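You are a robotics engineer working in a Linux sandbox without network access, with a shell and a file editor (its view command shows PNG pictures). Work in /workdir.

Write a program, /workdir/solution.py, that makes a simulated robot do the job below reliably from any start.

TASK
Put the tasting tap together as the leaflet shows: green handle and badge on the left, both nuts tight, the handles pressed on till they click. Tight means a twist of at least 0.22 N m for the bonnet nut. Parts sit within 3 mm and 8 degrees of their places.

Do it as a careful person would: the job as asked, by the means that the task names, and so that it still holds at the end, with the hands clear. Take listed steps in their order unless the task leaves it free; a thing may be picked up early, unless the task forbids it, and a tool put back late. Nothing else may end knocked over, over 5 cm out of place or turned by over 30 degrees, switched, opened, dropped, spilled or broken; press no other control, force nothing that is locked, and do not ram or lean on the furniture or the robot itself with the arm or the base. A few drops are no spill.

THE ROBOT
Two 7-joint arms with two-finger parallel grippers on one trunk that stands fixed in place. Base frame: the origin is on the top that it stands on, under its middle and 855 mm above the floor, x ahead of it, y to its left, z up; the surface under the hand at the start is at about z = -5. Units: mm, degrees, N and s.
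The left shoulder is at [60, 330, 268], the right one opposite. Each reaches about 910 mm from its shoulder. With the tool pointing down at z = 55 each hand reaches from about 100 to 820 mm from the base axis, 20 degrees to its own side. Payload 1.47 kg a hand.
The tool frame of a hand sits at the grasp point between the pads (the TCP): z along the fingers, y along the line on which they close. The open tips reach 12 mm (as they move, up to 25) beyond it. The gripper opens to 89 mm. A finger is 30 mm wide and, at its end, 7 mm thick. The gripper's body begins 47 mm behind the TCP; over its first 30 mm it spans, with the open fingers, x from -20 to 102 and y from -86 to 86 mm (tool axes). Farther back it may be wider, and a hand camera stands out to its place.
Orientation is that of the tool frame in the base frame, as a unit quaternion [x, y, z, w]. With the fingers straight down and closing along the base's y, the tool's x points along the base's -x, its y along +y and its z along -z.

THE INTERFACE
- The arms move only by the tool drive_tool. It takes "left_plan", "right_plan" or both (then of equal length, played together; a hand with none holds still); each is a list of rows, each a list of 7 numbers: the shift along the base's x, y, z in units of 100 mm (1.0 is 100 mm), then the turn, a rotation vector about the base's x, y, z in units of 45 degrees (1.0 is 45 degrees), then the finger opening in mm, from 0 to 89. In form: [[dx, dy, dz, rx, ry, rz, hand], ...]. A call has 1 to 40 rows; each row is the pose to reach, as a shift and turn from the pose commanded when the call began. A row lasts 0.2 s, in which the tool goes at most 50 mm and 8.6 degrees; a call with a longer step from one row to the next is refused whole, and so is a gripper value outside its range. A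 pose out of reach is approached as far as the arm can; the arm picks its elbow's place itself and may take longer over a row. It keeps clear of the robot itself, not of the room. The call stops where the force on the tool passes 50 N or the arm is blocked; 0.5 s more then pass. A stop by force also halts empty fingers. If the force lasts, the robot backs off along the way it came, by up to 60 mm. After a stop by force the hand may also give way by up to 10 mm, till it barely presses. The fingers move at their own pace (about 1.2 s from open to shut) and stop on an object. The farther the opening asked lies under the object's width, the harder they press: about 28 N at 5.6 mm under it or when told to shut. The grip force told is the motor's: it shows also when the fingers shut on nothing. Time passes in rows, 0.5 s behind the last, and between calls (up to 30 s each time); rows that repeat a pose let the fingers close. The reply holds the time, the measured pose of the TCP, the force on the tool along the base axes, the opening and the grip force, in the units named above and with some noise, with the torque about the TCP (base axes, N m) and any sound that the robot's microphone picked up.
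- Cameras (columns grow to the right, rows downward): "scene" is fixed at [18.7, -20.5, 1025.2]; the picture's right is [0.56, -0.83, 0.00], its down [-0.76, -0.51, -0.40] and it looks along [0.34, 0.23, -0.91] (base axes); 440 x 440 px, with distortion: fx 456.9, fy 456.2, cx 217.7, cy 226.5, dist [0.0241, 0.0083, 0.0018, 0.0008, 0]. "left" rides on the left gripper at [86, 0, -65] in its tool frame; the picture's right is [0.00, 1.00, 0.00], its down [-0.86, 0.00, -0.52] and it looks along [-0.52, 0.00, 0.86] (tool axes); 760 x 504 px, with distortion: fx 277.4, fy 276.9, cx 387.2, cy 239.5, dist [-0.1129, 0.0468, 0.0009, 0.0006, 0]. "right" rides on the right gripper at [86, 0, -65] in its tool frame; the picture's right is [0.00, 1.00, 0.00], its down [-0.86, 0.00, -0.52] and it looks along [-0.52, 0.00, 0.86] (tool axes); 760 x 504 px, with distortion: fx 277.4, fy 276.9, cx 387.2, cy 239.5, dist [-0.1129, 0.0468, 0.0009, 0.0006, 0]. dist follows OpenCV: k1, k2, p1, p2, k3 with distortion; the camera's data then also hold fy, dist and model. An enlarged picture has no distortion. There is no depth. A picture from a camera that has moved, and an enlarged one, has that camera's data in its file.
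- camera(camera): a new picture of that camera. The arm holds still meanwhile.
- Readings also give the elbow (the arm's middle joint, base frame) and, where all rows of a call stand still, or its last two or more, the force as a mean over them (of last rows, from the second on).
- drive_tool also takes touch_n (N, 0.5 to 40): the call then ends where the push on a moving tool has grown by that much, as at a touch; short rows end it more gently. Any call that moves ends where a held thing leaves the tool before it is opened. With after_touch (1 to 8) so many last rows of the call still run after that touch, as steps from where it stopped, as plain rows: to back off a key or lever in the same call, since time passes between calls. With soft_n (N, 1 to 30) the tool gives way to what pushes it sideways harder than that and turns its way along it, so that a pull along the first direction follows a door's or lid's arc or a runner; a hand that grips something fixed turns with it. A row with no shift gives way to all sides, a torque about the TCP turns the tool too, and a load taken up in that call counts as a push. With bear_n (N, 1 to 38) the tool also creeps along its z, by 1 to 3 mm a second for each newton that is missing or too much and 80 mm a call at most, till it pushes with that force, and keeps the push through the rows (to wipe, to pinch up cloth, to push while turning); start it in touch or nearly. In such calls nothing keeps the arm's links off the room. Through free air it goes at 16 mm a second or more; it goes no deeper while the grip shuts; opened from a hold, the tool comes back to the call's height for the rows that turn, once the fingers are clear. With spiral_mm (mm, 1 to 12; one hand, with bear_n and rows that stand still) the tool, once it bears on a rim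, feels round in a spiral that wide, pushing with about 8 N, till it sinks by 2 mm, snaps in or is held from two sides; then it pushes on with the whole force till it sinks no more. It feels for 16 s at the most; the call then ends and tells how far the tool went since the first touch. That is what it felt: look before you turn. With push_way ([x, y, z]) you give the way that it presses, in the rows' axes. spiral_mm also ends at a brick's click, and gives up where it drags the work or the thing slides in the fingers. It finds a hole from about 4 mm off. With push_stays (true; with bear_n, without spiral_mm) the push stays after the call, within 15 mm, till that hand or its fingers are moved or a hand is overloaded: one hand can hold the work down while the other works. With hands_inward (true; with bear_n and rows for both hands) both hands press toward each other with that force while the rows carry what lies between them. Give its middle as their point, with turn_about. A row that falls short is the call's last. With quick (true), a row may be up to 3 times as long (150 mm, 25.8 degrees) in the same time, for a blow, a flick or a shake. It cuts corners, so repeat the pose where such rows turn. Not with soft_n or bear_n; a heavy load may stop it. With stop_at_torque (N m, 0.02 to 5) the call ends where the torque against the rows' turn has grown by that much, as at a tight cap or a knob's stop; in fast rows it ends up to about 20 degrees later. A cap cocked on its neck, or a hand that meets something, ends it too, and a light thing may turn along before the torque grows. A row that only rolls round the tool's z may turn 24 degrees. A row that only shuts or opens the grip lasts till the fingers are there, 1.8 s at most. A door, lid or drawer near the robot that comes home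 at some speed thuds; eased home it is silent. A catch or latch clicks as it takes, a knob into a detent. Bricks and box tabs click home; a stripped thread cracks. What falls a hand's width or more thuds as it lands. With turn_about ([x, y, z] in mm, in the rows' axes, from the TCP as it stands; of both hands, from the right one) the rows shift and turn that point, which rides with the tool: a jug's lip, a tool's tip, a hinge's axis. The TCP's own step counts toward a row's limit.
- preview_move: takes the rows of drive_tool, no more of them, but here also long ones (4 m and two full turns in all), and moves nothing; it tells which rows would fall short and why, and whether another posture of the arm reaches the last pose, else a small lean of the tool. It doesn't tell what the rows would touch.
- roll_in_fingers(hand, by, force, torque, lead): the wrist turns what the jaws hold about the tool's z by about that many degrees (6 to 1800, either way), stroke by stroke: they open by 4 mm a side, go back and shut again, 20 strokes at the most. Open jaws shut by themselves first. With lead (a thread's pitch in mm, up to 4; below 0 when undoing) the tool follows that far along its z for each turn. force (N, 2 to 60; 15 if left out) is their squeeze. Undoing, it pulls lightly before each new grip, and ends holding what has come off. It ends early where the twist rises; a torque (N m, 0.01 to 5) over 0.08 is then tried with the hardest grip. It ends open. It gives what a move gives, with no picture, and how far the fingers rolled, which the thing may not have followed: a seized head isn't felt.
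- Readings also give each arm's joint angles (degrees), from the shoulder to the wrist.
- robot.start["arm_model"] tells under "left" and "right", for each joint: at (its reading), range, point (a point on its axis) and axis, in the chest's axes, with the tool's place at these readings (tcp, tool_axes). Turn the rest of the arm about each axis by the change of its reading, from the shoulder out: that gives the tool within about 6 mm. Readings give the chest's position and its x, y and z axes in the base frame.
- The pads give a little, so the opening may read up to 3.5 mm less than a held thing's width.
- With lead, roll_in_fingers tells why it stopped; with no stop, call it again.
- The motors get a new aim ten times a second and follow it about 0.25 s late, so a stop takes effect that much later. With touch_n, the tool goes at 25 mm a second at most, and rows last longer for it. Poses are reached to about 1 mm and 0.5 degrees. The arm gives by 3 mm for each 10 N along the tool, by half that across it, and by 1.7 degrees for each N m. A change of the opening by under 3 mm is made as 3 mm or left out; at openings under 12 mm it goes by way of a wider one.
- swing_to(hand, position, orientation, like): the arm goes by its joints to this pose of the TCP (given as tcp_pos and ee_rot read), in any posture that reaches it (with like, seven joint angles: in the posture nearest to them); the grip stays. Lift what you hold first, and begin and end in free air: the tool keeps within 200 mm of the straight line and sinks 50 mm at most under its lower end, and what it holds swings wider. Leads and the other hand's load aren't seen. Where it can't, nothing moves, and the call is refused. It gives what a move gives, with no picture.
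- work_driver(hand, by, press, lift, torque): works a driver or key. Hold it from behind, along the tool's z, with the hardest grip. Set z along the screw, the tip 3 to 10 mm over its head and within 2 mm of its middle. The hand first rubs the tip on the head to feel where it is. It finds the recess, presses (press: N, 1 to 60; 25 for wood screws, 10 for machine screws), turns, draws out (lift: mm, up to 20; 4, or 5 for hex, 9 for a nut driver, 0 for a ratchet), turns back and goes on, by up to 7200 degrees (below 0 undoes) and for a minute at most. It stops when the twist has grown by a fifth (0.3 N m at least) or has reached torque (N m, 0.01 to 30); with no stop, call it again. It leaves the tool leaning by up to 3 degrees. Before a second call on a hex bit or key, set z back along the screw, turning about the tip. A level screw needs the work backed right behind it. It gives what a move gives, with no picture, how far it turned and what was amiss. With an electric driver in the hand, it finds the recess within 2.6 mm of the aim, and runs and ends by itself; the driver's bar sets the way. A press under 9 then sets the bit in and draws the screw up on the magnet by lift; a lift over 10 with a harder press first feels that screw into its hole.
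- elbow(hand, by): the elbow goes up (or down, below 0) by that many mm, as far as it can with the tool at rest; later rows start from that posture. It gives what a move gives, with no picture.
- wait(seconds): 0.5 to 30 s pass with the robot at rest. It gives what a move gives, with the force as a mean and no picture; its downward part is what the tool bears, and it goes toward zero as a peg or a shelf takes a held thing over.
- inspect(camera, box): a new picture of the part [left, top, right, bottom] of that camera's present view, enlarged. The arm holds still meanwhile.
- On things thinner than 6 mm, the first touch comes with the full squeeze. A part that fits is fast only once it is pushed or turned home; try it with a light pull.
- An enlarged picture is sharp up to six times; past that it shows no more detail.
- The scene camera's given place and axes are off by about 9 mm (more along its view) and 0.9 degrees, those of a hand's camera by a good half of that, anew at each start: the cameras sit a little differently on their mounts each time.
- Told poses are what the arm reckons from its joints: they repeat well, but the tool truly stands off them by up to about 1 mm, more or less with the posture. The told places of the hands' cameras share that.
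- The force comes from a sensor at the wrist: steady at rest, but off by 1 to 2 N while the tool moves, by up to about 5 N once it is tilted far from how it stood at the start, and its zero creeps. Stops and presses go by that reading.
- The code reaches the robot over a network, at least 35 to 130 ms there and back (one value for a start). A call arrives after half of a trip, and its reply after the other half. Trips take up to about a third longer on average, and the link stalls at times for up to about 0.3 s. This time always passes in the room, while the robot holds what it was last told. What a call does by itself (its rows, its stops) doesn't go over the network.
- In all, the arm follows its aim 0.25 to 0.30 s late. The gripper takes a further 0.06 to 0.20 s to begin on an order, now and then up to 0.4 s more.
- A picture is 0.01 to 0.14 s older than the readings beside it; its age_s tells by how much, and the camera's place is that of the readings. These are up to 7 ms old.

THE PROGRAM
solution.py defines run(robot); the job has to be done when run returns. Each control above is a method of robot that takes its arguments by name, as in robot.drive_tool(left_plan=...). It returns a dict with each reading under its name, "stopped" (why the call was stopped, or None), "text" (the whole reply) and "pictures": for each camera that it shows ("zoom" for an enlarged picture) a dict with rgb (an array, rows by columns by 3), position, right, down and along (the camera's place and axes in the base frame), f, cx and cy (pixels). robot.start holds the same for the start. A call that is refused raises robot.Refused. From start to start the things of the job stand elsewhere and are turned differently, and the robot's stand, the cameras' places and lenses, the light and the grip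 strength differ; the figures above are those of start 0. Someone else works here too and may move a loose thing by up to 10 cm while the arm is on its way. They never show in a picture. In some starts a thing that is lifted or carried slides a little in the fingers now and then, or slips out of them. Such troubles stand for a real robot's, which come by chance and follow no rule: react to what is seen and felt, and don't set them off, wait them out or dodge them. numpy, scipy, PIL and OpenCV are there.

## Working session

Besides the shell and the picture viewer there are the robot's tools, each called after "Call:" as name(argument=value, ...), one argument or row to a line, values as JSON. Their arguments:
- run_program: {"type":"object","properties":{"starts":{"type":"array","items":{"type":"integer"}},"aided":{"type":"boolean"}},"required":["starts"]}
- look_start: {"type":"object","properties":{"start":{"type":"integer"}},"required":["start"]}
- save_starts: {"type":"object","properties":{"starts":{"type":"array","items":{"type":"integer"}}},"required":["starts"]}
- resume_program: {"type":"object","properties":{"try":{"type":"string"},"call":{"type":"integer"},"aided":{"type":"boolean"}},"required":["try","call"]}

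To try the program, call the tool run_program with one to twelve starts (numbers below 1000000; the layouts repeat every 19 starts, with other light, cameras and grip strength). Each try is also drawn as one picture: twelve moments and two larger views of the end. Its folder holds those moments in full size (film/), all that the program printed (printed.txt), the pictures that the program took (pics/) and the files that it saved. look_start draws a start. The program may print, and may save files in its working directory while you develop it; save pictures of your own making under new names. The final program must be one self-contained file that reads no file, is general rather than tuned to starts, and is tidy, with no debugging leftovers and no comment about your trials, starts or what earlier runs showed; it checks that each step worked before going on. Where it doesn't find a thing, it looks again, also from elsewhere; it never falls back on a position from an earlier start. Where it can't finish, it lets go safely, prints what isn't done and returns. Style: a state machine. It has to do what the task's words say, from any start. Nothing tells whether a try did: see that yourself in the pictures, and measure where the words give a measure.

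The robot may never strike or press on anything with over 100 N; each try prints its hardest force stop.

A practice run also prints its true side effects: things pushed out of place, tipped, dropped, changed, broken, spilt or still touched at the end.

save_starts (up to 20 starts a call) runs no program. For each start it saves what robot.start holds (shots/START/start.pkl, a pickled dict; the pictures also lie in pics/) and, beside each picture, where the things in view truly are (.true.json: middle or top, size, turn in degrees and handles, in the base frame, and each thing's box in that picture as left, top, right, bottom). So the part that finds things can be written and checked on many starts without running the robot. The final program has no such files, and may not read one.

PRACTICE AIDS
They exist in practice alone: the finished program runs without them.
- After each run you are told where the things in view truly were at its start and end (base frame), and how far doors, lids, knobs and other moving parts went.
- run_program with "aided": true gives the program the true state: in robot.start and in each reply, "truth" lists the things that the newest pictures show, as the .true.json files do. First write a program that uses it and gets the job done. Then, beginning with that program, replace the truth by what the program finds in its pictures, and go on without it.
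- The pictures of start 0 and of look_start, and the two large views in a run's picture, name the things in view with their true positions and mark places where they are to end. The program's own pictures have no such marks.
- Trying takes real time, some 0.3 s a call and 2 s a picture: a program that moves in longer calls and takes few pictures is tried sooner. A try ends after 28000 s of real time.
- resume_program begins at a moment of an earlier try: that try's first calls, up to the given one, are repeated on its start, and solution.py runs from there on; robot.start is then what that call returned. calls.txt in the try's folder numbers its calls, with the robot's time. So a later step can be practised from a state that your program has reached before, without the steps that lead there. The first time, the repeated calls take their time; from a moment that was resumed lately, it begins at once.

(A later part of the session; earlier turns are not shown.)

```bash
cd /workdir && cat src/p0_geom.py src/p1_kit.py
```

```text
"""Assembles the tasting tap: drip grid, levers, seal rings, bonnet nuts, badges, handles.

Parts are found by their colour and measured by fitting their outlines to enlarged pictures of the
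hand cameras. Grasps and arm postures are chosen with a model of the arms and of the work place.
Poses are 4 x 4 matrices in the base frame; units are mm, degrees and newtons.
"""
from dataclasses import dataclass, field, replace
from enum import Enum, auto
from functools import cached_property
from itertools import chain, islice, pairwise, product
from operator import itemgetter

import cv2
import numpy as np
from scipy.optimize import least_squares
from scipy.spatial.transform import Rotation

# ---------------------------------------------------------------- geometry

EYE = np.eye(4)
UP = np.array([0.0, 0.0, 1.0])


def twist(v):
    """Pose(s) from a shift and a rotation vector."""
    v = np.asarray(v, float)
    m = np.tile(EYE, v.shape[:-1] + (1, 1))
    turns = Rotation.from_rotvec(v[..., 3:].reshape(-1, 3), degrees=True)
    m[..., :3, :3] = turns.as_matrix().reshape(v.shape[:-1] + (3, 3))
    m[..., :3, 3] = v[..., :3]
    return m


def shift(x=0.0, y=0.0, z=0.0):
    return twist([x, y, z, 0, 0, 0])


def turn(x=0.0, y=0.0, z=0.0):
    return twist([0, 0, 0, x, y, z])


def inv(m):
    return np.linalg.inv(m)


def place(m):
    return m[..., :3, 3]


def apply(m, points):
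    return np.asarray(points, float) @ np.swapaxes(m[..., :3, :3], -1, -2) + m[..., None, :3, 3]


def along(m, z):
    """The point at height z on a pose's own axis."""
    return place(m) + z * m[..., :3, 2]


def unit(v):
    return v / np.maximum(np.linalg.norm(v, axis=-1, keepdims=True), 1e-9)


def wrap(degrees):
    return (degrees + 180) % 360 - 180


def heading(v):
    return np.degrees(np.arctan2(v[..., 1], v[..., 0]))


def angle(a, b):
    return np.degrees(np.arccos(np.clip(np.sum(a * b, -1), -1, 1)))


def step_between(a, b):
    """Shift and rotation vector, in the base's axes, that lead from pose a to pose b."""
    return np.r_[place(b) - place(a), Rotation.from_matrix(b[:3, :3] @ a[:3, :3].T).as_rotvec(degrees=True)]


def stepped(m, step):
    out = turn(*step[3:]) @ m
    out[:3, 3] = place(m) + step[:3]
    return out


def spread(a, b, spacing, least=2):
    """Evenly spaced points from a to b."""
    return np.linspace(a, b, max(least, int(np.linalg.norm(np.subtract(b, a)) / spacing) + 2))


def hoops(*circles, count=8):
    """Points on circles round the z axis, given as (radius, z)."""
    a = np.arange(count) * 2 * np.pi / count
    return np.concatenate([np.c_[r * np.cos(a), r * np.sin(a), np.full(count, z)] for r, z in circles])


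class Lathe:
    """A turned body: its outline as (radius, z) pairs, its sharp rims and the radius of its bore."""

    def __init__(self, outline, rims, bore=0.0, at=EYE):
        self.outline, self.rims, self.bore, self.at = np.array(outline, float), rims, bore, at

    def edges(self, eye):
        """Points on the rims and on the silhouette seen from eye, and the edges' directions there."""
        eye = apply(inv(self.at), [eye])[0]
        points, ways = [], []
        for r, z in self.rims:
            a = np.linspace(0, 2 * np.pi, int(24 + 2 * r), endpoint=False)
            points.append(np.c_[r * np.cos(a), r * np.sin(a), np.full_like(a, z)])
            ways.append(np.c_[-np.sin(a), np.cos(a), 0 * a])
        for (r0, z0), (r1, z1) in pairwise(self.outline):
            cos = (r0 + (r1 - r0) / (z1 - z0) * (eye[2] - z0)) / max(np.hypot(*eye[:2]), 1e-6)
            for side in (-1, 1) if abs(cos) < 0.95 else ():
                a = np.arctan2(eye[1], eye[0]) + side * np.arccos(cos)
                ends = np.array([[r * np.cos(a), r * np.sin(a), z] for r, z in ((r0, z0), (r1, z1))])
                points.append(spread(*ends, 2.5, 10 if z1 - z0 > 5 else 4)[1:-1])
                ways.append(np.tile(unit(ends[1] - ends[0]), (len(points[-1]), 1)))
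        return apply(self.at, np.concatenate(points)), np.concatenate(ways) @ self.at[:3, :3].T

    def hides(self, points, eye):
        points, eye = apply(inv(self.at), points), apply(inv(self.at), [eye])
        p = points[:, None] + unit(eye - points)[:, None] * np.geomspace(0.4, 90, 30)[:, None]
        r = np.hypot(p[..., 0], p[..., 1])
        outer = np.interp(p[..., 2], self.outline[:, 1], self.outline[:, 0], left=0, right=0)
        return ((r < outer - 0.1) & (r > self.bore - 0.1)).any(1)

    def dots(self, spacing):
        return apply(self.at, hoops(*np.concatenate([spread(a, b, spacing) for a, b in pairwise(self.outline)]), count=16))


class Block:
    """A box between two corners."""
    DENSITY = 6, 8      # spacing and least number of the points on an edge

    def __init__(self, low, high):
        self.low, self.high = np.minimum(low, high).astype(float), np.maximum(low, high).astype(float)

    def sides(self):
        corners = list(product(*zip(self.low, self.high)))
        return sorted({(a, b) for a in corners for b in corners if a < b and sum(np.not_equal(a, b)) == 1})

    @cached_property
    def wire(self):
        rows = [spread(a, b, *self.DENSITY)[1:-1] for a, b in self.sides()]
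        return np.concatenate(rows), np.concatenate([np.tile(unit(r[1] - r[0]), (len(r), 1)) for r in rows])

    def edges(self, eye):
        return self.wire

    def hides(self, points, eye):
        way = unit(eye - points) + 1e-9
        a, b = (self.low - points) / way, (self.high - points) / way
        return np.maximum(a, b).min(1) > np.maximum(np.minimum(a, b).max(1), 0) + 0.2

    def dots(self, spacing):
        return np.unique(np.concatenate([spread(a, b, spacing) for a, b in self.sides()]), axis=0)


class Slat(Block):
    """A flat box, of which only the face towards the eye shows clear edges."""
    DENSITY = 11, 5

    def edges(self, eye):
        points, ways = self.wire
        near = points[:, 2] == np.clip(eye[2], self.low[2], self.high[2])
        return points[near], ways[near]


def fingertip(width):
    """How far the finger tips reach beyond the TCP at an opening."""
    return np.sqrt(55 ** 2 - ((width - 18) / 2) ** 2) - 30


def fingers(width):
    """Pads, finger backs and knuckles in the tool frame."""
    tip, y = fingertip(width), width / 2
    knuckle = np.interp(width, [0, 30, 89], [55, 70, 86])
    return [Block((-x, side * y0, z0), (x, side * y1, z1)) for side in (-1, 1) for x, y0, y1, z0, z1 in (
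        (15, y, y + 7, tip - 10, tip), (15, y, y + 14, tip - 42, tip - 10),
        (18, y + 6, y + 30, tip - 60, tip - 36), (18, y + 20, knuckle, -85, tip - 55))]


PALM = Block((-20, -53, -165), (26, 53, -47))
HAND = [PALM, Block((-59, -22, -130), (-20, 22, -86)), Block((76, -15, -106), (114, 15, -66)), Block((26, -8, -140), (80, 8, -98))]
HAND_BALLS = np.array([(0, 0, -10, 60), (0, 0, -75, 90), (0, 0, -135, 65), (90, 0, -90, 35)], float)


# ---------------------------------------------------------------- the kit
# The tower's frame has its origin on the board under the tower, x away from the robot and y to the left.

ALL_ROUND = tuple(range(0, 360, 15))


@dataclass(eq=False)
class Shape:
    """What a thing looks like. Its frame has its foot at the origin and z along its axis."""
    colour: str
    bodies: list
    core: np.ndarray                                # points that show its colour from any side
    balls: np.ndarray                               # (x, y, z, radius), covering it
    rests: list = field(default_factory=list)       # ways it can lie on a flat top: (tilt, turns about the vertical)
    perches: list = field(default_factory=list)     # the same for where it lies on an edge or leans
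    echoes: list = field(default_factory=list)      # moves after which it looks much the same
    grain: float = 0.3                              # its finest detail that counts
    lying: object = None                            # what it looks like on its side, if that differs

    def __post_init__(self):
        self.balls = np.array(self.balls, float)
        self.middle = self.core[:, 2].mean()
        self.extent = np.concatenate([body.dots(20) for body in self.bodies])
        self.size = np.ptp(self.extent, axis=0).max()

    def look(self, pose):
        return self.lying if self.lying and abs(pose[2, 2]) < 0.7 else self

    def resting(self, tilt, way):
        """The pose in which it lies on z = 0 with its core over the origin, tilted and then turned about the vertical."""
        pose = turn(z=way) @ tilt @ shift(z=-self.middle)
        return shift(z=-apply(pose, self.extent)[:, 2].min()) @ pose


@dataclass(eq=False)
class Part:
    """A loose part, by how much it may differ from this pose, and how well it was seen."""
    shape: Shape
    pose: np.ndarray
    sigma: tuple
    score: float = 0.0

    @property
    def middle(self):
        return along(self.pose, self.shape.middle)

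    @property
    def top(self):
        return apply(self.pose, self.shape.extent)[:, 2].max()

    @property
    def balls(self):
        return moved(self.pose, self.shape.balls)


def rod(a, b, radius, spacing=1.1):
    centres = spread(a, b, spacing * radius)
    return np.c_[centres, np.full(len(centres), radius)]


def moved(pose, balls):
    centres = apply(pose, balls[:, :3])
    return np.concatenate([centres, np.broadcast_to(balls[:, 3:], centres.shape[:-1] + (1,))], -1)


def handle_shape(colour):
    body = Lathe([(8.85, 0), (8.9, 18.2), (13.45, 70), (13.35, 77.7), (8.87, 83.8)], [(8.85, 0), (8.9, 18.2), (8.87, 83.8)])
    return Shape(colour, [body], hoops((7, 24), (8, 40), (10, 56), (11.5, 72), (8, 82)),
                 [(0, 0, z, r) for z, r in ((5, 10), (17, 10), (30, 11), (44, 12.5), (58, 13.5), (73, 15))],
                 [(EYE, [0]), (turn(y=86), range(0, 360, 10))], [(turn(y=tilt), ALL_ROUND) for tilt in (70, 110)],
                 [shift(z=100) @ turn(x=180)])


def badge_shape(colour):
    face = shift(z=40.4) @ turn(y=90)
    disc = Lathe([(22.7, -4), (23.4, -3), (23.4, 3), (22.7, 4)], [(22.9, -4), (22.9, 4)], at=face)
    return Shape(colour, [disc, Block((-3, -8, 0), (3, 8, 19))], apply(face, hoops((21.5, -2), (19, 2))),
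                 np.c_[np.r_[apply(face, hoops((17, 0))), [(0, 0, 40), (0, 0, 8)]], np.full(10, 8)],
                 [(turn(y=90), range(0, 360, 30))], [(tilt, range(0, 360, 20)) for tilt in (turn(x=60), turn(y=50))],
                 [face @ turn(z=spin) @ inv(face) for spin in range(30, 360, 30)])


SLATS = np.linspace(-80.5, 80.5, 15)
COLLAR = Shape("brass", [Lathe([(10.9, 0), (10.9, 16)], [(10.9, 16), (8.15, 16)], 8.3)], hoops((9.6, 16), (9.6, 12)), [(0, 0, 7, 13)])
COLLARS = Shape("brass", [Lathe([(10.9, 0), (10.9, 16)], [(10.9, 16), (8.15, 16)], 8.3, shift(y=y)) for y in (-57.5, 57.5)],
                np.concatenate([COLLAR.core + [0, y, 0] for y in (-57.5, 57.5)]), [])
GRID = Shape("black", [Slat((-37, y - 3, 5), (37, y + 3, 10)) for y in SLATS] + [Block((x, -84, 0), (x + 7, 84, 5)) for x in (-37, 30)]
             + [Block((-15, -4, 10), (15, 4, 30))], np.array(list(product((-32, 0, 32), SLATS, [8]))),
             list(product((-27, -9, 9, 27), np.linspace(-74, 74, 9), [5], [12])) + [(0, 0, 18, 16)],
             [(EYE, range(-90, 90, 10)), (turn(x=166), ALL_ROUND)], [(tilt, ALL_ROUND) for tilt in (turn(x=18), turn(y=45), turn(y=90))],
             [shift(y=y) for y in (-23, -11.5, 11.5, 23)] + [shift(x=-5), shift(x=5), shift(z=15) @ turn(x=180)], 0.5)
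SHINE = Shape("white", [Lathe([(5, 0), (5, 30), (3.2, 31), (3.2, 74.9)], [(4.5, 0), (2.6, 74.9)])],       # its flanks mirror the ground
              hoops((3, 4), (3, 16), (3, 28), (1.5, 45), (1.5, 60), (1.5, 72)), [])
LEVER = Shape("steel", [Lathe([(4.5, 0), (6.27, 1.5), (6.27, 29.8), (3.94, 31.9), (3.94, 71.5), (2.6, 74.9)],
                              [(6.27, 1.5), (6.27, 29.8), (3.94, 31.9), (2.6, 74.9)])],
              hoops((5.3, 31), (2, 45), (2, 60), (2, 75)), np.r_[rod((0, 0, 5), (0, 0, 28), 7.5), rod((0, 0, 36), (0, 0, 71), 5)],
              [(EYE, [0]), (turn(y=90), range(0, 360, 10))], [], [shift(z=75) @ turn(x=180), shift(z=-12), shift(z=12)], lying=SHINE)
STEM = Shape("steel", [Lathe([(3.94, 32), (3.94, 71.5), (2.6, 74.9)], [(2.6, 74.9)])], hoops((2, 45), (2, 60), (2, 75)), [])
SLOT = Shape("steel", [Block((-x, -y, 14), (x, y, 14)) for x, y in ((7.05, 12.25), (4.85, 9.85))], hoops((6, 14)), [])
RING = Shape("red", [Lathe([(9.73, 0), (9.73, 6)], [(9.73, 0), (9.73, 6), (5.27, 6)], 5.4)], hoops((8.5, 6), (7, 6), (8.5, 2)),
             [(0, 0, 1, 10.5)], [(EYE, [0])], [(turn(y=90), range(0, 180, 30))])
NUT = Shape("brass", [Lathe([(17.1, 0), (17.1, 20)], [(17.1, 0), (17.1, 20), (4.57, 20), (11, 0), (12.3, 0)], 4.7)],
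            hoops((15, 20), (8, 20), (15, 6)), [(0, 0, 8, 19)], [(EYE, [0]), (turn(y=90), ALL_ROUND), (turn(y=180), [0])],
            [(turn(y=25), [way]) for way in (90, 180, 270)], [shift(z=20) @ turn(x=180)])
HANDLES = {colour: handle_shape(colour) for colour in ("green", "white")}
BADGES = {colour: badge_shape(colour) for colour in ("green", "white")}

TAPS = {"left": shift(-30, 57.5), "right": shift(-30, -57.5)}
SLOTS = {"left": shift(60, 27, 190), "right": shift(60, -27, 190)}
COLOURS = {"left": "green", "right": "white"}
TRAY = shift(-55.5, 0, 12)
COLLAR_Z, LEVER_Z, RING_Z, NUT_Z, HANDLE_Z = 176, 160, 192, 182, 217
BOARD = (-165, -340), (155, 340)
BOARD_COLOUR = (0.77, 1.0, 1.25)
BASE = (-100, -100), (100, 100)
RAIL, LEAFLET_END = 140, -125
CUPS, RING_PEGS = [(-10, 190, 0), (-10, 280, 0)], [(-95, 190, 12), (-95, 280, 12)]
RACKS, HANDLE_PEGS = [(90, -170, 0), (90, -255, 0)], [(-10, -170, 0), (-10, -255, 0)]
HOLDERS = {LEVER: CUPS, RING: RING_PEGS, **dict.fromkeys(BADGES.values(), RACKS), **dict.fromkeys(HANDLES.values(), HANDLE_PEGS)}
HOLDER_BALLS = np.array([(x, y, z, r) for spots, z, r in ((CUPS, 8, 16), (RING_PEGS, 8, 10), (RACKS, 8, 15), (HANDLE_PEGS, 8, 6), (HANDLE_PEGS, 18, 6))
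                         for x, y, _ in spots], float)
LEFT_PARTS = (GRID, LEVER, RING)        # laid out on the left of the tower
THREAD_PITCH, NUT_TORQUE = 2.0, 0.32
TALL = 25       # a part with its core higher than this stands only upright, and safely only in a holder


@dataclass(eq=False)
class Hold:
    """A way to hold a part: the tool's pose in the part's frame, the width between the pads and a cost."""
    grip: np.ndarray
    width: float
    cost: float
    seats: bool = True      # whether the part can be put in like this


def holds(width, leans, *pads, skews=(EYE,), best=-4, seats=True):
    """Holds across a part's axis, leaning either way (below 0 the camera is low), and skewed about where the pads touch.
    Each of pads gives that height on the part, how far it lies from the finger tips and from their middle line, and a cost."""
    return [Hold(shift(z=height) @ skew @ turn(x=180) @ turn(y=lean) @ shift(-aside, 0, bite - fingertip(width)),
                 width, cost + abs(lean - best) / 25, seats)
            for (height, bite, offset, cost), skew in product(pads, skews)
            for aside, lean in product({offset, -offset}, {*leans, *(-a for a in leans)})]


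@dataclass(eq=False)
class Handling:
    """How a kind of part is taken and put in."""
    holds: list
    spins: tuple            # turns about its axis that leave it as it is
    way_in: list            # places that it passes on its way to the seat, from the seat
    enough: float = 2.0     # how far above its resting place it may be let go
    proud: float = 0.0      # how far above its seat it rests till it is fastened
    squeeze: float = 0.0    # the opening asked for while it is held

    def alike(self, grip):
        """The grips that can't be told from this one."""
        return np.array([turn(z=spin) @ grip for spin in self.spins])

    def reversal(self, grips, taken):
        """A cost for putting a part that isn't round in with its back to the front."""
        return 4.0 * (self.spins != ALL_ROUND) * (np.abs(grips - taken).max((-1, -2)) > 0.1)


TAKE_GRID = Handling(holds(8, (12, 16), (24, 4.5, 13, 0)) + holds(8, (6,), (24, 8, 19, 1)) + holds(8, (0,), (24, 10, 23, 2.5))
                     + holds(8, (0,), (24, 10, 0, 0), seats=False) + holds(8, (35, 55), (24, 5, 10, 0), seats=False)
                     + holds(74, (0, 180), (5, 8, 0, 0), (5, 3, 0, 2), seats=False,
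                             skews=[shift(y=y) @ turn(z=90) for y in range(-60, 61, 30)]),
                     (0, 180), [(-44, 0, 80), (0, 0, 50)], enough=3)
TAKE_LEVER = Handling(holds(8, (0, 15, 30), (62, 12, 0, 0)) + holds(8, (45, 60), (50, 3, 12, 0), (68, 3, 12, 1))
                      + holds(8, (90,), (52, 3.5, 0, 0), (75, 3.5, 0, 1)) + holds(12.5, (90,), (15, 3.5, 0, 0), seats=False)
                      + holds(12.5, (60, 120, 140), (20, 3, 12, 0), seats=False),
                      ALL_ROUND, [(0, 0, 56)], enough=4)
TAKE_RING = Handling(holds(19, (0, 10, 20, 30, 38), (3, 5, 0, 0), (3, 2, 0, 0.5), (3, 1.5, 11, 1.5), (3, 0.5, 12, 2))
                     + holds(19, (50,), (3, 3, 11, 2), (3, 1, 12.5, 2)), ALL_ROUND, [(0, 0, 60)], enough=12, squeeze=18)
TAKE_NUT = Handling(holds(34.5, (0, 12, 24, 45), (13, 9, 0, 0), (15, 5, 0, 0.4), (12, 9, 6, 0.6))
                    + holds(34.5, (45, 60, 90, 120, 135), (10, 6, 9, 0.5)), ALL_ROUND, [(0, 0, 66)], proud=6)
TAKE_BADGE = Handling(holds(8, (0, 12, 24, 40), (46, 12, 0, 0), skews=[turn(z=90)], best=-24)
                      + holds(8, (60, 85, 110, 135), (40.4, 6, 0, 1), skews=[turn(z=90)])
                      + holds(47, (40, 55, 70, 90, 110, 125, 140), (40.4, 1.5, 12, 3), skews=[turn(x=a) for a in range(-45, 46, 15)]),
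                      (0, 180), [(0, 0, 36)])
TAKE_HANDLE = Handling(holds(26.5, (0, 12, 24), (72, 20, 0, 0)) + holds(26.5, (45, 58, 72), (72, 7, 8, 0), (55, 5, 9, 1.5))
                       + holds(26.5, (86,), *((z, 8, 0, abs(z - 70) / 20) for z in (81, 72, 62, 50, 38)))
                       + holds(22, (86, 116, 135), (30, 5, 0, 0), (12, 5, 0, 1), (30, 4, 10, 0), seats=False)
                       + holds(84, (0, 7.5), *((42, bite, aside, 6 - bite) for bite, aside in ((1, 0), (1, 7), (-1, 7), (-3, 7))),
                               skews=[turn(x=90), turn(x=-90)], seats=False),
                       ALL_ROUND, [(0, 0, 36)], enough=4, proud=1)


@dataclass(eq=False)
class Step:
    name: str
    shape: Shape
    handling: Handling
    seat: np.ndarray        # where the part ends, in the tower's frame
    landmark: tuple = None  # the shape that shows where the seat is, and its height over the seat
    tap: str = None

    @property
    def shown(self):
        """What is seen of the part on its seat."""
        return STEM if self.shape is LEVER else self.shape


def leaflet():
    """The steps in the leaflet's order."""
    steps = [Step("drip grid", GRID, TAKE_GRID, TRAY)]
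    for name, shape, handling, z, below, below_z in (("lever", LEVER, TAKE_LEVER, LEVER_Z, COLLAR, COLLAR_Z),
                                                     ("seal ring", RING, TAKE_RING, RING_Z, COLLAR, COLLAR_Z),
                                                     ("bonnet nut", NUT, TAKE_NUT, NUT_Z, RING, RING_Z)):
        steps += [Step(f"{side} {name}", shape, handling, TAPS[side] @ shift(z=z), (below, below_z - z), side) for side in TAPS]
    steps += [Step(f"{colour} badge", BADGES[colour], TAKE_BADGE, SLOTS[side], (SLOT, 0)) for side, colour in COLOURS.items()]
    return steps + [Step(f"{colour} handle", HANDLES[colour], TAKE_HANDLE, TAPS[side] @ shift(z=HANDLE_Z), (NUT, NUT_Z - HANDLE_Z), side)
                    for side, colour in COLOURS.items()]
```

```bash
cd /workdir && cat src/p3_arm.py src/p4_plan.py
```

```text
# ---------------------------------------------------------------- the arms

class Trouble(Exception):
    """A step didn't go as it should."""


class Chain:
    """Kinematics of one arm, for many postures at once."""

    def __init__(self, start, side):
        model = start["arm_model"][side]
        chest = EYE.copy()
        chest[:3] = np.transpose([*start["chest axes"], start["chest position"]])
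        self.zero = np.array(model["at"], float)
        self.points = apply(chest, model["point"])
        self.axes = unit(np.array(model["axis"], float)) @ chest[:3, :3].T
        self.tool = chest @ np.r_[np.transpose([*model["tool_axes"], model["tcp"]]), EYE[3:]]
        self.limits = np.array(model["range"], float) + [4, -4]
        self.limits[3] = 45, 178        # neither stretched out nor folded against the shoulder
        self.limits[5, 1] = 135         # the camera keeps off the forearm

    def forward(self, q):
        """Tool poses, and a point on and the direction of each joint's axis."""
        m = np.tile(EYE, (len(q), 1, 1))
        points, axes = [], []
        for point, axis, turned in zip(self.points, self.axes, (q - self.zero).T):
            points.append(m[:, :3, :3] @ point + place(m))
            axes.append(m[:, :3, :3] @ axis)
            joint = twist(turned[:, None] * np.r_[0, 0, 0, axis])
            joint[:, :3, 3] = point - joint[:, :3, :3] @ point
            m = m @ joint
        return m @ self.tool, np.stack(points, 1), np.stack(axes, 1)

    def follow(self, q, goals, free=1, rounds=3):
        """The least joint motion that takes the tools to goals, as the controller makes it; NaN if there is none."""
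        lost = np.isnan(q).any(1)
        q = np.where(lost[:, None], self.zero, q)
        for _ in range(rounds + 1):
            tool, points, axes = self.forward(q)
            turned = Rotation.from_matrix(goals[..., :3, :3] @ np.swapaxes(tool[:, :3, :3], 1, 2)).as_rotvec()
            error = np.c_[place(goals) - place(tool), 200 * turned]
            slopes = np.concatenate([np.cross(axes, place(tool)[:, None] - points), 200 * axes], 2).swapaxes(1, 2) * free
            pull = np.linalg.solve(slopes @ slopes.swapaxes(1, 2) + 25 * np.eye(6), error[..., None])
            step = np.degrees(slopes.swapaxes(1, 2) @ pull)[..., 0]
            q = q + step / np.maximum(1, np.abs(step[:, :6]).max(1, keepdims=True) / 25)
        return np.where((lost | (np.linalg.norm(error, axis=1) > 1))[:, None], np.nan, q)

    def postures(self, goals):
        """For each goal, postures with the elbow at several places."""
        seeds = np.array([[0, -20, elbow, 120, 0, 60, 0] for elbow in (0, -20, 20, -42, 42, -65, 65)], float)
        q = np.tile(seeds, (len(goals), 1))
        goals = np.repeat(goals, len(seeds), 0)
        q[:, 0] = self.axes[0, 2] * heading(along(goals, -250) - self.points[0]) - q[:, 2]
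        tool, _, axes = self.forward(q)
        have, want = tool[:, :3, 0], goals[:, :3, 0]
        q[:, 6] = np.degrees(np.arctan2((np.cross(have, want) * axes[:, 6]).sum(1), (have * want).sum(1)))
        return wrap(self.follow(q, goals, [1, 1, 0, 1, 1, 1, 1], 10)).reshape(-1, len(seeds), 7)

    def slack(self, q):
        """Degrees left to the nearest joint limit."""
        return np.nan_to_num(np.minimum(q - self.limits[:, 0], self.limits[:, 1] - q).min(-1), nan=-90.0)

    def links(self, q):
        """Balls (x, y, z, radius) that cover the arm, from the shoulder to the flange."""
        tool, points, axes = self.forward(q)
        shoulder, elbow, wrist = points[:, 1], points[:, 3], points[:, 5]
        upper = unit(points[:, 2] - shoulder)
        fore = axes[:, 4] * np.sign((axes[:, 4] * (wrist - elbow)).sum(1, keepdims=True))
        cover = [(shoulder + 95 * axes[:, 1], 52), (shoulder + 95 * axes[:, 1] + 100 * upper, 50), (shoulder, 58),
                 (shoulder + 130 * upper, 55), (shoulder + 220 * upper, 52), (elbow, 58), (elbow + 95 * axes[:, 3], 54),
                 ((elbow + wrist) / 2 - 85 * fore + 65 * axes[:, 3], 54), (wrist - 170 * fore, 58),
                 (wrist - 110 * fore, 52), (wrist - 55 * fore, 52), (wrist, 56), (wrist - 55 * axes[:, 5], 50),
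                 (along(tool, -250) - 50 * axes[:, 5], 54), (along(tool, -250), 58), (along(tool, -185), 50)]
        return np.stack([np.c_[centre, np.full(len(q), r)] for centre, r in cover], 1)


class Arm:
    """One arm with its gripper and camera. It keeps track of the commanded pose, which the rows refer to."""

    def __init__(self, robot, side):
        self.robot, self.side = robot, side
        self.sign = 1 if side == "left" else -1
        self.chain = Chain(robot.start, side)
        self.mount, self.tower, self.gains = EYE, EYE, 1.0
        self.sounds = ""
        self.read(robot.start)
        self.camera_on_tool = inv(self.tool) @ View(robot.start["pictures"][side]).told
        self.aim, self.opening = self.tool, min(self.width, 89.0)

    @property
    def release(self):
        """The opening at which the fingers are clear of what they hold."""
        return min(self.width + 14, 89.0)

    def read(self, reply):
        self.tool = twist([*reply[self.side + "_tcp_pos"], *Rotation.from_quat(reply[self.side + "_ee_rot"]).as_rotvec(degrees=True)])
        self.q = np.array(reply[self.side + "_joint angles"], float)
        self.force = np.array(reply[self.side + "_ft_force"], float)
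        self.width = reply[self.side + "_width"]
        self.sounds += str(reply.get("heard", ""))
        self.still = False
        return reply["stopped"]

    def drive(self, steps, **options):
        rows = [[*(step[:3] / 100), *(step[3:] / 45), self.opening] for step in np.array(steps, float)]
        return self.read(self.robot.drive_tool(**{self.side + "_plan": np.array(rows).tolist()}, **options))

    def line(self, goal, stride=35.0, touch=None):
        """Goes straight to goal, at most stride mm a row. Returns why it stopped short, if it did."""
        step = step_between(self.aim, goal)
        count = int(np.clip(np.ceil(max(np.linalg.norm(step[:3]) / stride, np.linalg.norm(step[3:]) / 7)), 1, 40))
        return self.trace(np.linspace(0 * step, step, count + 1)[1:], touch)

    def trace(self, steps, touch=None):
        """Goes through steps from the commanded pose, one a row."""
        stopped, step = self.drive(steps, **({"touch_n": touch} if touch else {})), steps[-1]
        done = (place(self.tool) - place(self.aim)) @ step[:3] / max(step[:3] @ step[:3], 1e-9) if stopped and touch else 1
        self.aim = stepped(self.aim, done * step)
        if np.linalg.norm(place(self.tool) - place(self.aim)) > 2 and (stopped or np.linalg.norm(self.force) < 6):
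            self.aim = self.tool
        return stopped

    def bear(self, force, pull=(0, 0, 0), **options):
        """Presses straight down with that force, and meanwhile shifts slowly by pull."""
        self.drive(spread(np.zeros(6), [*pull, 0, 0, 0], 2, 8), bear_n=force, push_way=[0, 0, -1], **options)
        self.aim = self.tool

    def lift(self, height, stride=25.0):
        return self.line(shift(z=height) @ self.aim, stride)

    def swing(self, q):
        goal = self.chain.forward(q[None])[0][0]
        turned = Rotation.from_matrix(goal[:3, :3])
        stopped = self.read(self.robot.swing_to(hand=self.side, position=place(goal).tolist(),
                                                orientation=turned.as_quat().tolist(), like=q.tolist()))
        self.aim = self.tool if stopped else twist([*place(goal), *turned.as_rotvec(degrees=True)])
        return stopped

    def grip(self, opening):
        """Sets the opening and waits till the fingers stand still."""
        self.opening = opening
        for _ in range(4):
            before = self.width
            self.drive(np.zeros((2, 6)))
            if abs(self.width - opening) < 1 or abs(self.width - before) < 0.4:
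                break

    def settle(self):
        """Lets the hand come to rest, as a picture is a little older than the pose told with it."""
        if not self.still:
            self.read(self.robot.wait(seconds=0.5))
            self.still = True

    def camera(self):
        self.settle()
        return View(self.robot.camera(camera=self.side)["pictures"][self.side], self.mount, self.tool, self.width, self.gains)

    def lens(self):
        """The camera's present geometry, without taking a picture."""
        view = View(self.robot.start["pictures"][self.side], EYE, self.tool, self.width)
        view.pose = self.tool @ self.camera_on_tool @ self.mount
        view.eye = place(view.pose)
        return view

    def zoom(self, points, margin):
        """An enlarged picture of points and of margin mm round them."""
        self.settle()
        lens = self.lens()
        uv = lens.project((np.asarray(points)[:, None] + margin * np.r_[lens.pose[:3, :2].T, -lens.pose[:3, :2].T]).reshape(-1, 3))
        low, high = np.clip(uv.min(0), 0, lens.size), np.clip(uv.max(0), 0, lens.size)
        half = lens.size * np.clip(((high - low) / lens.size).max(), 1 / 6, 0.98) / 2
        middle = np.clip((low + high) / 2, half, lens.size - half)
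        reply = self.robot.inspect(camera=self.side, box=[int(v) for v in (*(middle - half), *(middle + half))])
        return View(reply["pictures"]["zoom"], self.mount, self.tool, self.width, self.gains)

    def measure(self, shape, guess, *sigmas, pivot=None):
        """Fits a shape near a guess. Each further, wider sigma is believed only if it fits clearly better."""
        view = self.zoom(apply(guess, shape.extent), 2 * max(sigmas[-1][:3]) + 3)
        fits = [Fitter(view, shape, guess, sigma, pivot).fit(4) for sigma in sigmas]
        return fits[np.argmax([fit.score * min(fit.points / fits[0].points, 1) - 0.06 * rank for rank, fit in enumerate(fits)])]


# ---------------------------------------------------------------- planning

# The bench's bay round the board, in the tower's frame: bench top, board, tower base, tray, the board's rail,
# side frame, the leaning leaflet in three steps, the back frame, and the strip where the drinks are kept.
FAR = 3000
BAY = np.array([((-FAR, -FAR, -FAR), (FAR, FAR, -9)), ((*BOARD[0], -FAR), (*BOARD[1], 0)), ((*BASE[0], 0), (*BASE[1], 12)),
                ((-98, -89, 0), (-13, 89, 21)), ((RAIL, BOARD[0][1], 0), (*BOARD[1], 26)), ((-135, 390, 0), (FAR, FAR, FAR)),
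                *(((x, LEAFLET_END, -9), (FAR, FAR, z)) for x, z in ((165, 90), (205, 180), (255, 270))),
                ((315, -FAR, 0), (FAR, FAR, FAR)), ((-10, -FAR, -9), (FAR, -485, 270)), ((-125, -FAR, -9), (FAR, -485, 165))], float)
TOWER = np.concatenate([rod((58, 0, 20), (58, 0, 150), 27), rod((58, -72, 163), (58, 72, 163), 29),
                        rod((58, -30, 194), (58, 30, 194), 12)] + [moved(tap, np.r_[
                            rod((0, 0, 150), (0, 0, 168), 15), rod((10, 0, 163), (62, 0, 163), 13),
                            rod((-5, 0, 143), (-20, 0, 116), 7)]) for tap in TAPS.values()])
BOTTLES = np.concatenate([rod((x, y, -5), (x, y, 235), 37.5, 0.45) for x, y in ((28, -471), (126, -463))])
MAST = np.r_[rod((35, 0, 20), (35, 0, 90), 65), rod((35, 0, 150), (35, 0, 800), 25)]
RUNG, SIDESTEPS = shift(z=30), np.array([shift(x, y, z) for x, y, z in hoops((30, 0))])


def box_gap(points, low, high):
    out = np.maximum(low - points, points - high)
    return np.linalg.norm(np.maximum(out, 0), axis=-1) + np.minimum(out.max(-1), 0)


def ball_gap(some, others):
    """Least distance between a set of balls (on the last axis but one) and other balls."""
    apart = np.linalg.norm(some[..., :, None, :3] - others[..., None, :, :3], axis=-1)
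    return (apart - some[..., :, None, 3] - others[..., None, :, 3]).min((-1, -2))


class Planner:
    """Finds postures and ways for one arm that keep clear of the bay, of the robot and of the given balls.
    The more troubles there have been, the more it varies its choices."""

    def __init__(self, arm, other, balls, troubles):
        self.arm, self.chain, self.to_tower, self.troubles = arm, arm.chain, inv(arm.tower), troubles
        self.balls = np.concatenate([balls, moved(arm.tower, np.r_[TOWER, BOTTLES]), MAST,
                                     other.chain.links(other.q[None])[0], moved(other.tool, HAND_BALLS)])
        self.column = rod(self.chain.points[0] * [1, 1, 0], self.chain.points[0], 45)

    def bay_gap(self, points):
        points = points @ self.to_tower[:3, :3].T + place(self.to_tower)
        return np.min([box_gap(points, low, high) for low, high in BAY], 0)

    def hand_gaps(self, tools, width):
        """Least distance of the fingers' ends from the bay, and any other least distance of the hand."""
        blocks = fingers(width) + HAND
        dots = np.concatenate([block.dots(16 if block.high[2] > 0 else 40) for block in blocks])
        bay = self.bay_gap(apply(tools, dots))
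        near = np.linalg.norm(self.balls[:, :3] - along(tools, -70)[:, None], axis=2).min(0) < 190 + self.balls[:, 3]
        centres, radii = apply(inv(tools), self.balls[near, :3]), self.balls[near, 3]
        gaps = [(box_gap(centres, block.low, block.high) - radii).min(1, initial=60) for block in blocks]
        return bay[:, dots[:, 2] > 0].min(1), np.min(gaps + [bay[:, dots[:, 2] <= 0].min(1)], 0)

    def arm_gap(self, q):
        links = self.chain.links(q)
        hand = np.concatenate([links[:, -5:], moved(self.chain.forward(q)[0], HAND_BALLS * [1, 1, 1, 0.7])], 1)
        return np.min([(self.bay_gap(links[:, 3:, :3]) - links[:, 3:, 3]).min(1), ball_gap(links[:, 3:], self.balls),
                       ball_gap(hand, self.column), ball_gap(hand, links[:, :4])], 0)

    def rate(self, paths, widths, margin):
        """Rates paths of tool poses. Gives each posture's cost, infinite if it won't do, and its joints at the path's start."""
        cost = np.where(angle(paths[:, -1, :3, 2], -UP) < 100, 0.0, np.inf)
        for k in range(paths.shape[1] - 1, -1, -1):
            for width in widths:
                live = np.flatnonzero(np.isfinite(cost))
                if len(live):
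                    tips, rest = self.hand_gaps(paths[live, k], width)
                    cost[live] = np.maximum(cost[live], np.where((tips > 0) & (rest > margin), 8 / (np.maximum(rest, 0) + 2), np.inf))
        live = np.flatnonzero(np.isfinite(cost))
        ends = self.chain.postures(paths[live if len(live) else [0], -1])
        total, joints = np.full((len(paths), ends.shape[1]), np.inf), np.zeros((len(paths),) + ends.shape[1:])
        which, posture = np.nonzero(self.chain.slack(ends[:len(live)]) > 0)
        if len(which):
            q, slack, gap = ends[which, posture], np.inf, np.inf
            for k in range(paths.shape[1] - 1, -1, -1):
                q = self.chain.follow(q, paths[live[which], k])
                slack = np.minimum(slack, self.chain.slack(q))
                if k in (0, paths.shape[1] - 1):
                    gap = np.minimum(gap, self.arm_gap(np.nan_to_num(q)))
            strain = np.abs(q - ends[which, posture]).max(1) / 30 + np.abs(q[:, 2]) / 150 + (q[:, 4] / 120) ** 4
            rating = cost[live[which]] + 30 / (np.abs(gap) + 5) + 5 / (np.abs(slack) + 3) + strain
            total[live[which], posture] = np.where((slack > 0) & (gap > 8), rating, np.inf)
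            joints[live[which], posture] = np.nan_to_num(q)
        return total, joints

    def choices(self, paths, widths, penalty=0.0, margin=1.0):
        """(cost, index of the path, joints at its start) of all that will do, the best first."""
        cost, joints = self.rate(paths, widths, margin)
        whim = np.clip(self.troubles - 1, 0, 3) * np.random.default_rng(self.troubles).random(len(cost))
        cost = cost + (penalty + whim)[:, None]
        order = zip(*np.unravel_index(np.argsort(cost, axis=None), cost.shape))
        return [(cost[i, j], i, joints[i, j]) for i, j in order if np.isfinite(cost[i, j])]

    def blindness(self, tools, point):
        """A cost for what stands between the camera and a point."""
        eyes = place(tools @ self.arm.camera_on_tool)[..., None, :]
        share = np.linspace(0.1, 0.8, 7)[:, None]
        cone = eyes + share * (point - eyes)
        near = self.balls[np.linalg.norm(self.balls[:, :3] - point, axis=1).argsort()[:50]]
        return np.clip(-ball_gap(np.concatenate([cone, 20 * share + 0 * cone[..., :1]], -1), near), 0, 20) / 4

    def takes(self, part, handling, room):
        """Ways to take a part with the fingers opened that much wider than it, the best first."""
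        found = []
        for width in dict.fromkeys(hold.width for hold in handling.holds):
            options = [(hold, grip) for hold in handling.holds if hold.width == width
                       for grip in handling.alike(hold.grip) if angle((part.pose @ grip)[:3, 2], -UP) < 65]
            if options:
                opening, paths = min(width + room, 89), np.array([way_down(part.pose @ grip) for _, grip in options])
                penalty = self.blindness(paths[:, :2], part.middle).max(1) + [hold.cost + 20 / room for hold, _ in options]
                found += [Take(cost, self.arm, part, *options[i], q, opening) for cost, i, q in self.choices(paths, [opening, width], penalty)]
        return sorted(found, key=lambda take: take.cost)

    def puts(self, hold, seat, handling):
        """The choices for putting a part on seat with a hold."""
        return self.choices(np.array([way_in(seat, handling, grip) for grip in handling.alike(hold.grip)]), [hold.width + 14])

    def transfers(self, takes, seat, handling):
        """The best of takes after which the part can be put on seat, each with the posture to do that from."""
        found = []
        for hold in dict.fromkeys(take.hold for take in takes if take.hold.seats):
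            mine = [take for take in takes if take.hold is hold][:25]
            if found and mine[0].cost > min(take.cost for take in found):
                break
            grips, puts = handling.alike(hold.grip), self.puts(hold, seat, handling)
            pairs = [replace(take, then=q, cost=take.cost + cost + handling.reversal(grips[i], take.grip)
                             + apart(self.arm.q, take.q) + apart(take.q, q)) for take, (cost, i, q) in product(mine, puts[:25])]
            found += sorted(pairs, key=lambda take: take.cost)[:12:3]
        return sorted(found, key=lambda take: take.cost)

    def pulls(self, part, handling):
        """Shifts that get a part into the open without rubbing on much, first those after which it can be taken."""
        pulls = hoops((20, 0), (50, 0), count=16)
        track = twist(np.c_[pulls, 0 * pulls][:, None] * np.linspace(0.2, 1, 5)[:, None])
        rubs = -np.minimum(ball_gap(moved(track, part.balls), self.balls), 0).mean(1)
        rubs -= 4 * np.minimum(self.bay_gap(apply(track @ part.pose, part.shape.extent)).min(-1), 0).mean(1)
        over = moved(track[:, -1] @ shift(*part.middle), np.array([(0, 0, 40, 60), (0, 0, 130, 110)]))
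        room = np.minimum(ball_gap(over, self.balls), 10) + (self.bay_gap(over[..., :3]) - over[..., 3]).min(1)
        pulls = [track[i, -1] for i in np.argsort(rubs - room / 4) if rubs[i] < rubs.min() + 3]
        return chain((pull for pull in pulls if self.takes(replace(part, pose=pull @ part.pose), handling, 20)), pulls)

    def drags(self, part, handling):
        """Ways to draw a part along with the shut fingers on it, the best first: tool poses, and the joints at their start."""
        top, clear = shift(*part.middle[:2], part.top), shift(z=7)
        tilts = [turn(z=way) @ turn(x=180 - lean) @ turn(z=spin)
                 for way, lean, spin in product(range(0, 360, 20), (15, 35, 48, 56, 64), range(0, 360, 45))]
        touches = [top @ tilt @ shift(*np.sign(tilt[2, :2].round(3)) * (15, 7), -fingertip(0)) for tilt in tilts]
        for pull in self.pulls(part, handling):
            paths = np.array([[clear @ touch @ shift(z=-30), clear @ touch, touch, pull @ touch] for touch in touches])
            yield from ((paths[i], q) for _, i, q in self.choices(paths, [0], angle(paths[:, 0, :3, 2], -UP) / 30)[:12:4])

    def gaps(self, q, width, load):
        """For each posture, how far the fingers' ends, the hand, the arm and the load keep off anything."""
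        tools = self.chain.forward(q)[0]
        gaps = [*self.hand_gaps(tools, width), self.arm_gap(q) - 2]
        if load is not None:
            balls = moved(tools, load)
            gaps += [ball_gap(balls, self.balls), (self.bay_gap(balls[..., :3]) - balls[..., 3]).min(1)]
        return np.transpose(gaps)

    def climb(self, q, width, load=None):
        """Postures along a rise from q, as far as that is free. Low down, it steps aside from what is above."""
        ladder, least = [q], np.minimum(self.gaps(q[None], width, load) - 1, 2)

        def step(q, shifts):
            q = self.chain.follow(q, shifts @ self.chain.forward(q)[0])
            return np.nan_to_num(q), np.minimum((self.gaps(np.nan_to_num(q), width, load) - least).min(1), 20 * (self.chain.slack(q) + 2))

        while len(ladder) < 17 and (height := self.chain.forward(ladder[-1][None])[0][0, 2, 3]) < 440:
            q, room = step(ladder[-1][None], RUNG)
            if room[0] < 0 and height < 200:
                q, room = step(np.tile(ladder[-1], (len(SIDESTEPS), 1)), SIDESTEPS)
                room = np.where(room < 0, room, FAR + step(q, RUNG @ RUNG)[1])
            if room.max() < 0:
                break
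            ladder.append(q[room.argmax()])
        return np.array(ladder)

    def free(self, q0, q1, width, load):
        """Whether the straight way in joint space is clear."""
        gaps = self.gaps(np.linspace(q0, q1, 3 + int(np.abs((q1 - q0) * [1, 1, 1, 1, 1, 1, 0.4]).max() / 4)), width, load)
        out = 2 * np.arange(len(gaps))[:, None] - 2
        return (gaps >= np.minimum(18, np.minimum(gaps[0] + out, gaps[-1] + out[::-1]))).all()

    def route(self, q0, q1, width, load=None, level=0):
        """A rise from q0, postures to swing through and a descent to q1, as near a level as is free; or None."""
        up, down = self.climb(q0, width, load), self.climb(q1, width, load)
        off_up, off_down = (np.abs(self.chain.forward(ladder)[0][:, 2, 3] - level) for ladder in (up, down))
        pairs = {(min(i, len(up) - 1), min(j, len(down) - 1)) for i, j in product((0, 1, 3, 5, 7, 9, 11, 13, 16), repeat=2)}
        for i, j in sorted(pairs, key=lambda pair: off_up[pair[0]] + off_down[pair[1]]):
            if self.free(up[i], down[j], width, load):
                return up[:i + 1], [], down[j::-1]
        stops = np.array([self.arm.tower @ shift(x, self.arm.sign * y, z) @ turn(z=spin) @ turn(x=180)
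                          for x, y, z, spin in product((-40, 70), (60, 200), (300, 410), (0, 90, 180, 270))])
        detours = sorted((q for _, _, q in self.choices(stops[:, None], [width])), key=lambda q: apart(q0, q) + apart(q, q1))
        for q in detours[:40]:
            i = next((i for i in range(len(up))[::-3] if self.free(up[i], q, width, load)), None)
            j = next((j for j in range(len(down))[::-3] if i is not None and self.free(q, down[j], width, load)), None)
            if j is not None:
                return up[:i + 1], [q], down[j::-1]
        return None

    def halves(self, q0, q1):
        """Splits a swing till each piece keeps near its chord."""
        start, middle, end = place(self.chain.forward(np.linspace(q0, q1, 3))[0])
        bulge = middle - (start + end) / 2
        if np.linalg.norm(bulge) < 90 and bulge[2] > -25:
            return [q1]
        return self.halves(q0, (q0 + q1) / 2) + self.halves((q0 + q1) / 2, q1)

    def walk(self, ladder):
        """Moves the hand along the rungs of a rise or descent. Returns why it stopped short, if it did."""
        rungs = place(self.chain.forward(ladder)[0])
        return self.arm.trace(np.c_[rungs[1:] - rungs[0], 0 * rungs[1:]]) if len(ladder) > 1 else None

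    def travel(self, q, load=None):
        """Takes the arm to posture q. A load goes by a low way, unless the swing is wide or refused. False if there is no way."""
        arm, width, goal = self.arm, max(self.arm.width, self.arm.opening), self.chain.forward(q[None])[0]
        wide = np.abs(q - arm.q)[2:6].max() > 60
        for level in (470,) if wide else (240 if load is None else 0, 470):
            way = self.route(arm.q, q, width, load, level)
            if way is None:
                break
            up, detour, down = way
            stopped = self.walk(up)
            try:
                for a, b in pairwise([up[-1], *detour, down[0]]):
                    for piece in self.halves(a, b):
                        stopped = stopped or arm.swing(piece)
            except arm.robot.Refused:
                continue
            if not stopped and np.abs(arm.q - down[0]).max() > 20:
                end = self.chain.follow(arm.q[None], goal, rounds=8)[0]
                if self.chain.slack(end) < 0 or not self.free(arm.q, end, width, load) or self.arm_gap(end[None]) < 5:
                    break
            stopped = stopped or self.walk(down)
            if stopped or np.linalg.norm(place(arm.tool) - place(goal)) > 5:
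                raise Trouble(f"the {arm.side} arm stopped on its way ({stopped})")
            return True
        return False

    def back_off(self):
        """Lifts the hand off what it touches, as far as there is room."""
        arm = self.arm
        if arm.tool[2, 3] < 380:
            arm.lift(15, 8)
            self.walk(self.climb(arm.q, arm.width)[:3])


@dataclass(eq=False)
class Take:
    """A way to take a part: the grip, the posture and opening to start from, and the posture to carry it to."""
    cost: float
    arm: Arm
    part: Part
    hold: Hold
    grip: np.ndarray
    q: np.ndarray
    opening: float
    then: np.ndarray = None


def apart(q0, q1):
    """Cost of the swing between two postures."""
    return np.abs(q1 - q0).max() / 200 + np.abs(q1 - q0)[:6].max() / 200


def way_down(tool, height=70.0):
    """Tool poses from above to a grasp, as steeply as the plane of the fingers allows."""
    y = tool[:3, 1]
    poses = np.tile(tool, (4, 1, 1))
    poses[:, :3, 3] += np.outer([height, height / 2, height / 5, 0], unit(UP - y[2] * y))
    return poses


def way_in(seat, handling, grip):
    """Tool poses that take a part, held with grip, to where it rests on its seat."""
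    marks = np.array(handling.way_in + [(0, 0, handling.proud)], float)
    marks = np.concatenate([spread(a, b, 30)[:-1] for a, b in pairwise(marks)] + [marks[-1:]])
    return seat @ twist(np.c_[marks, 0 * marks]) @ grip
```

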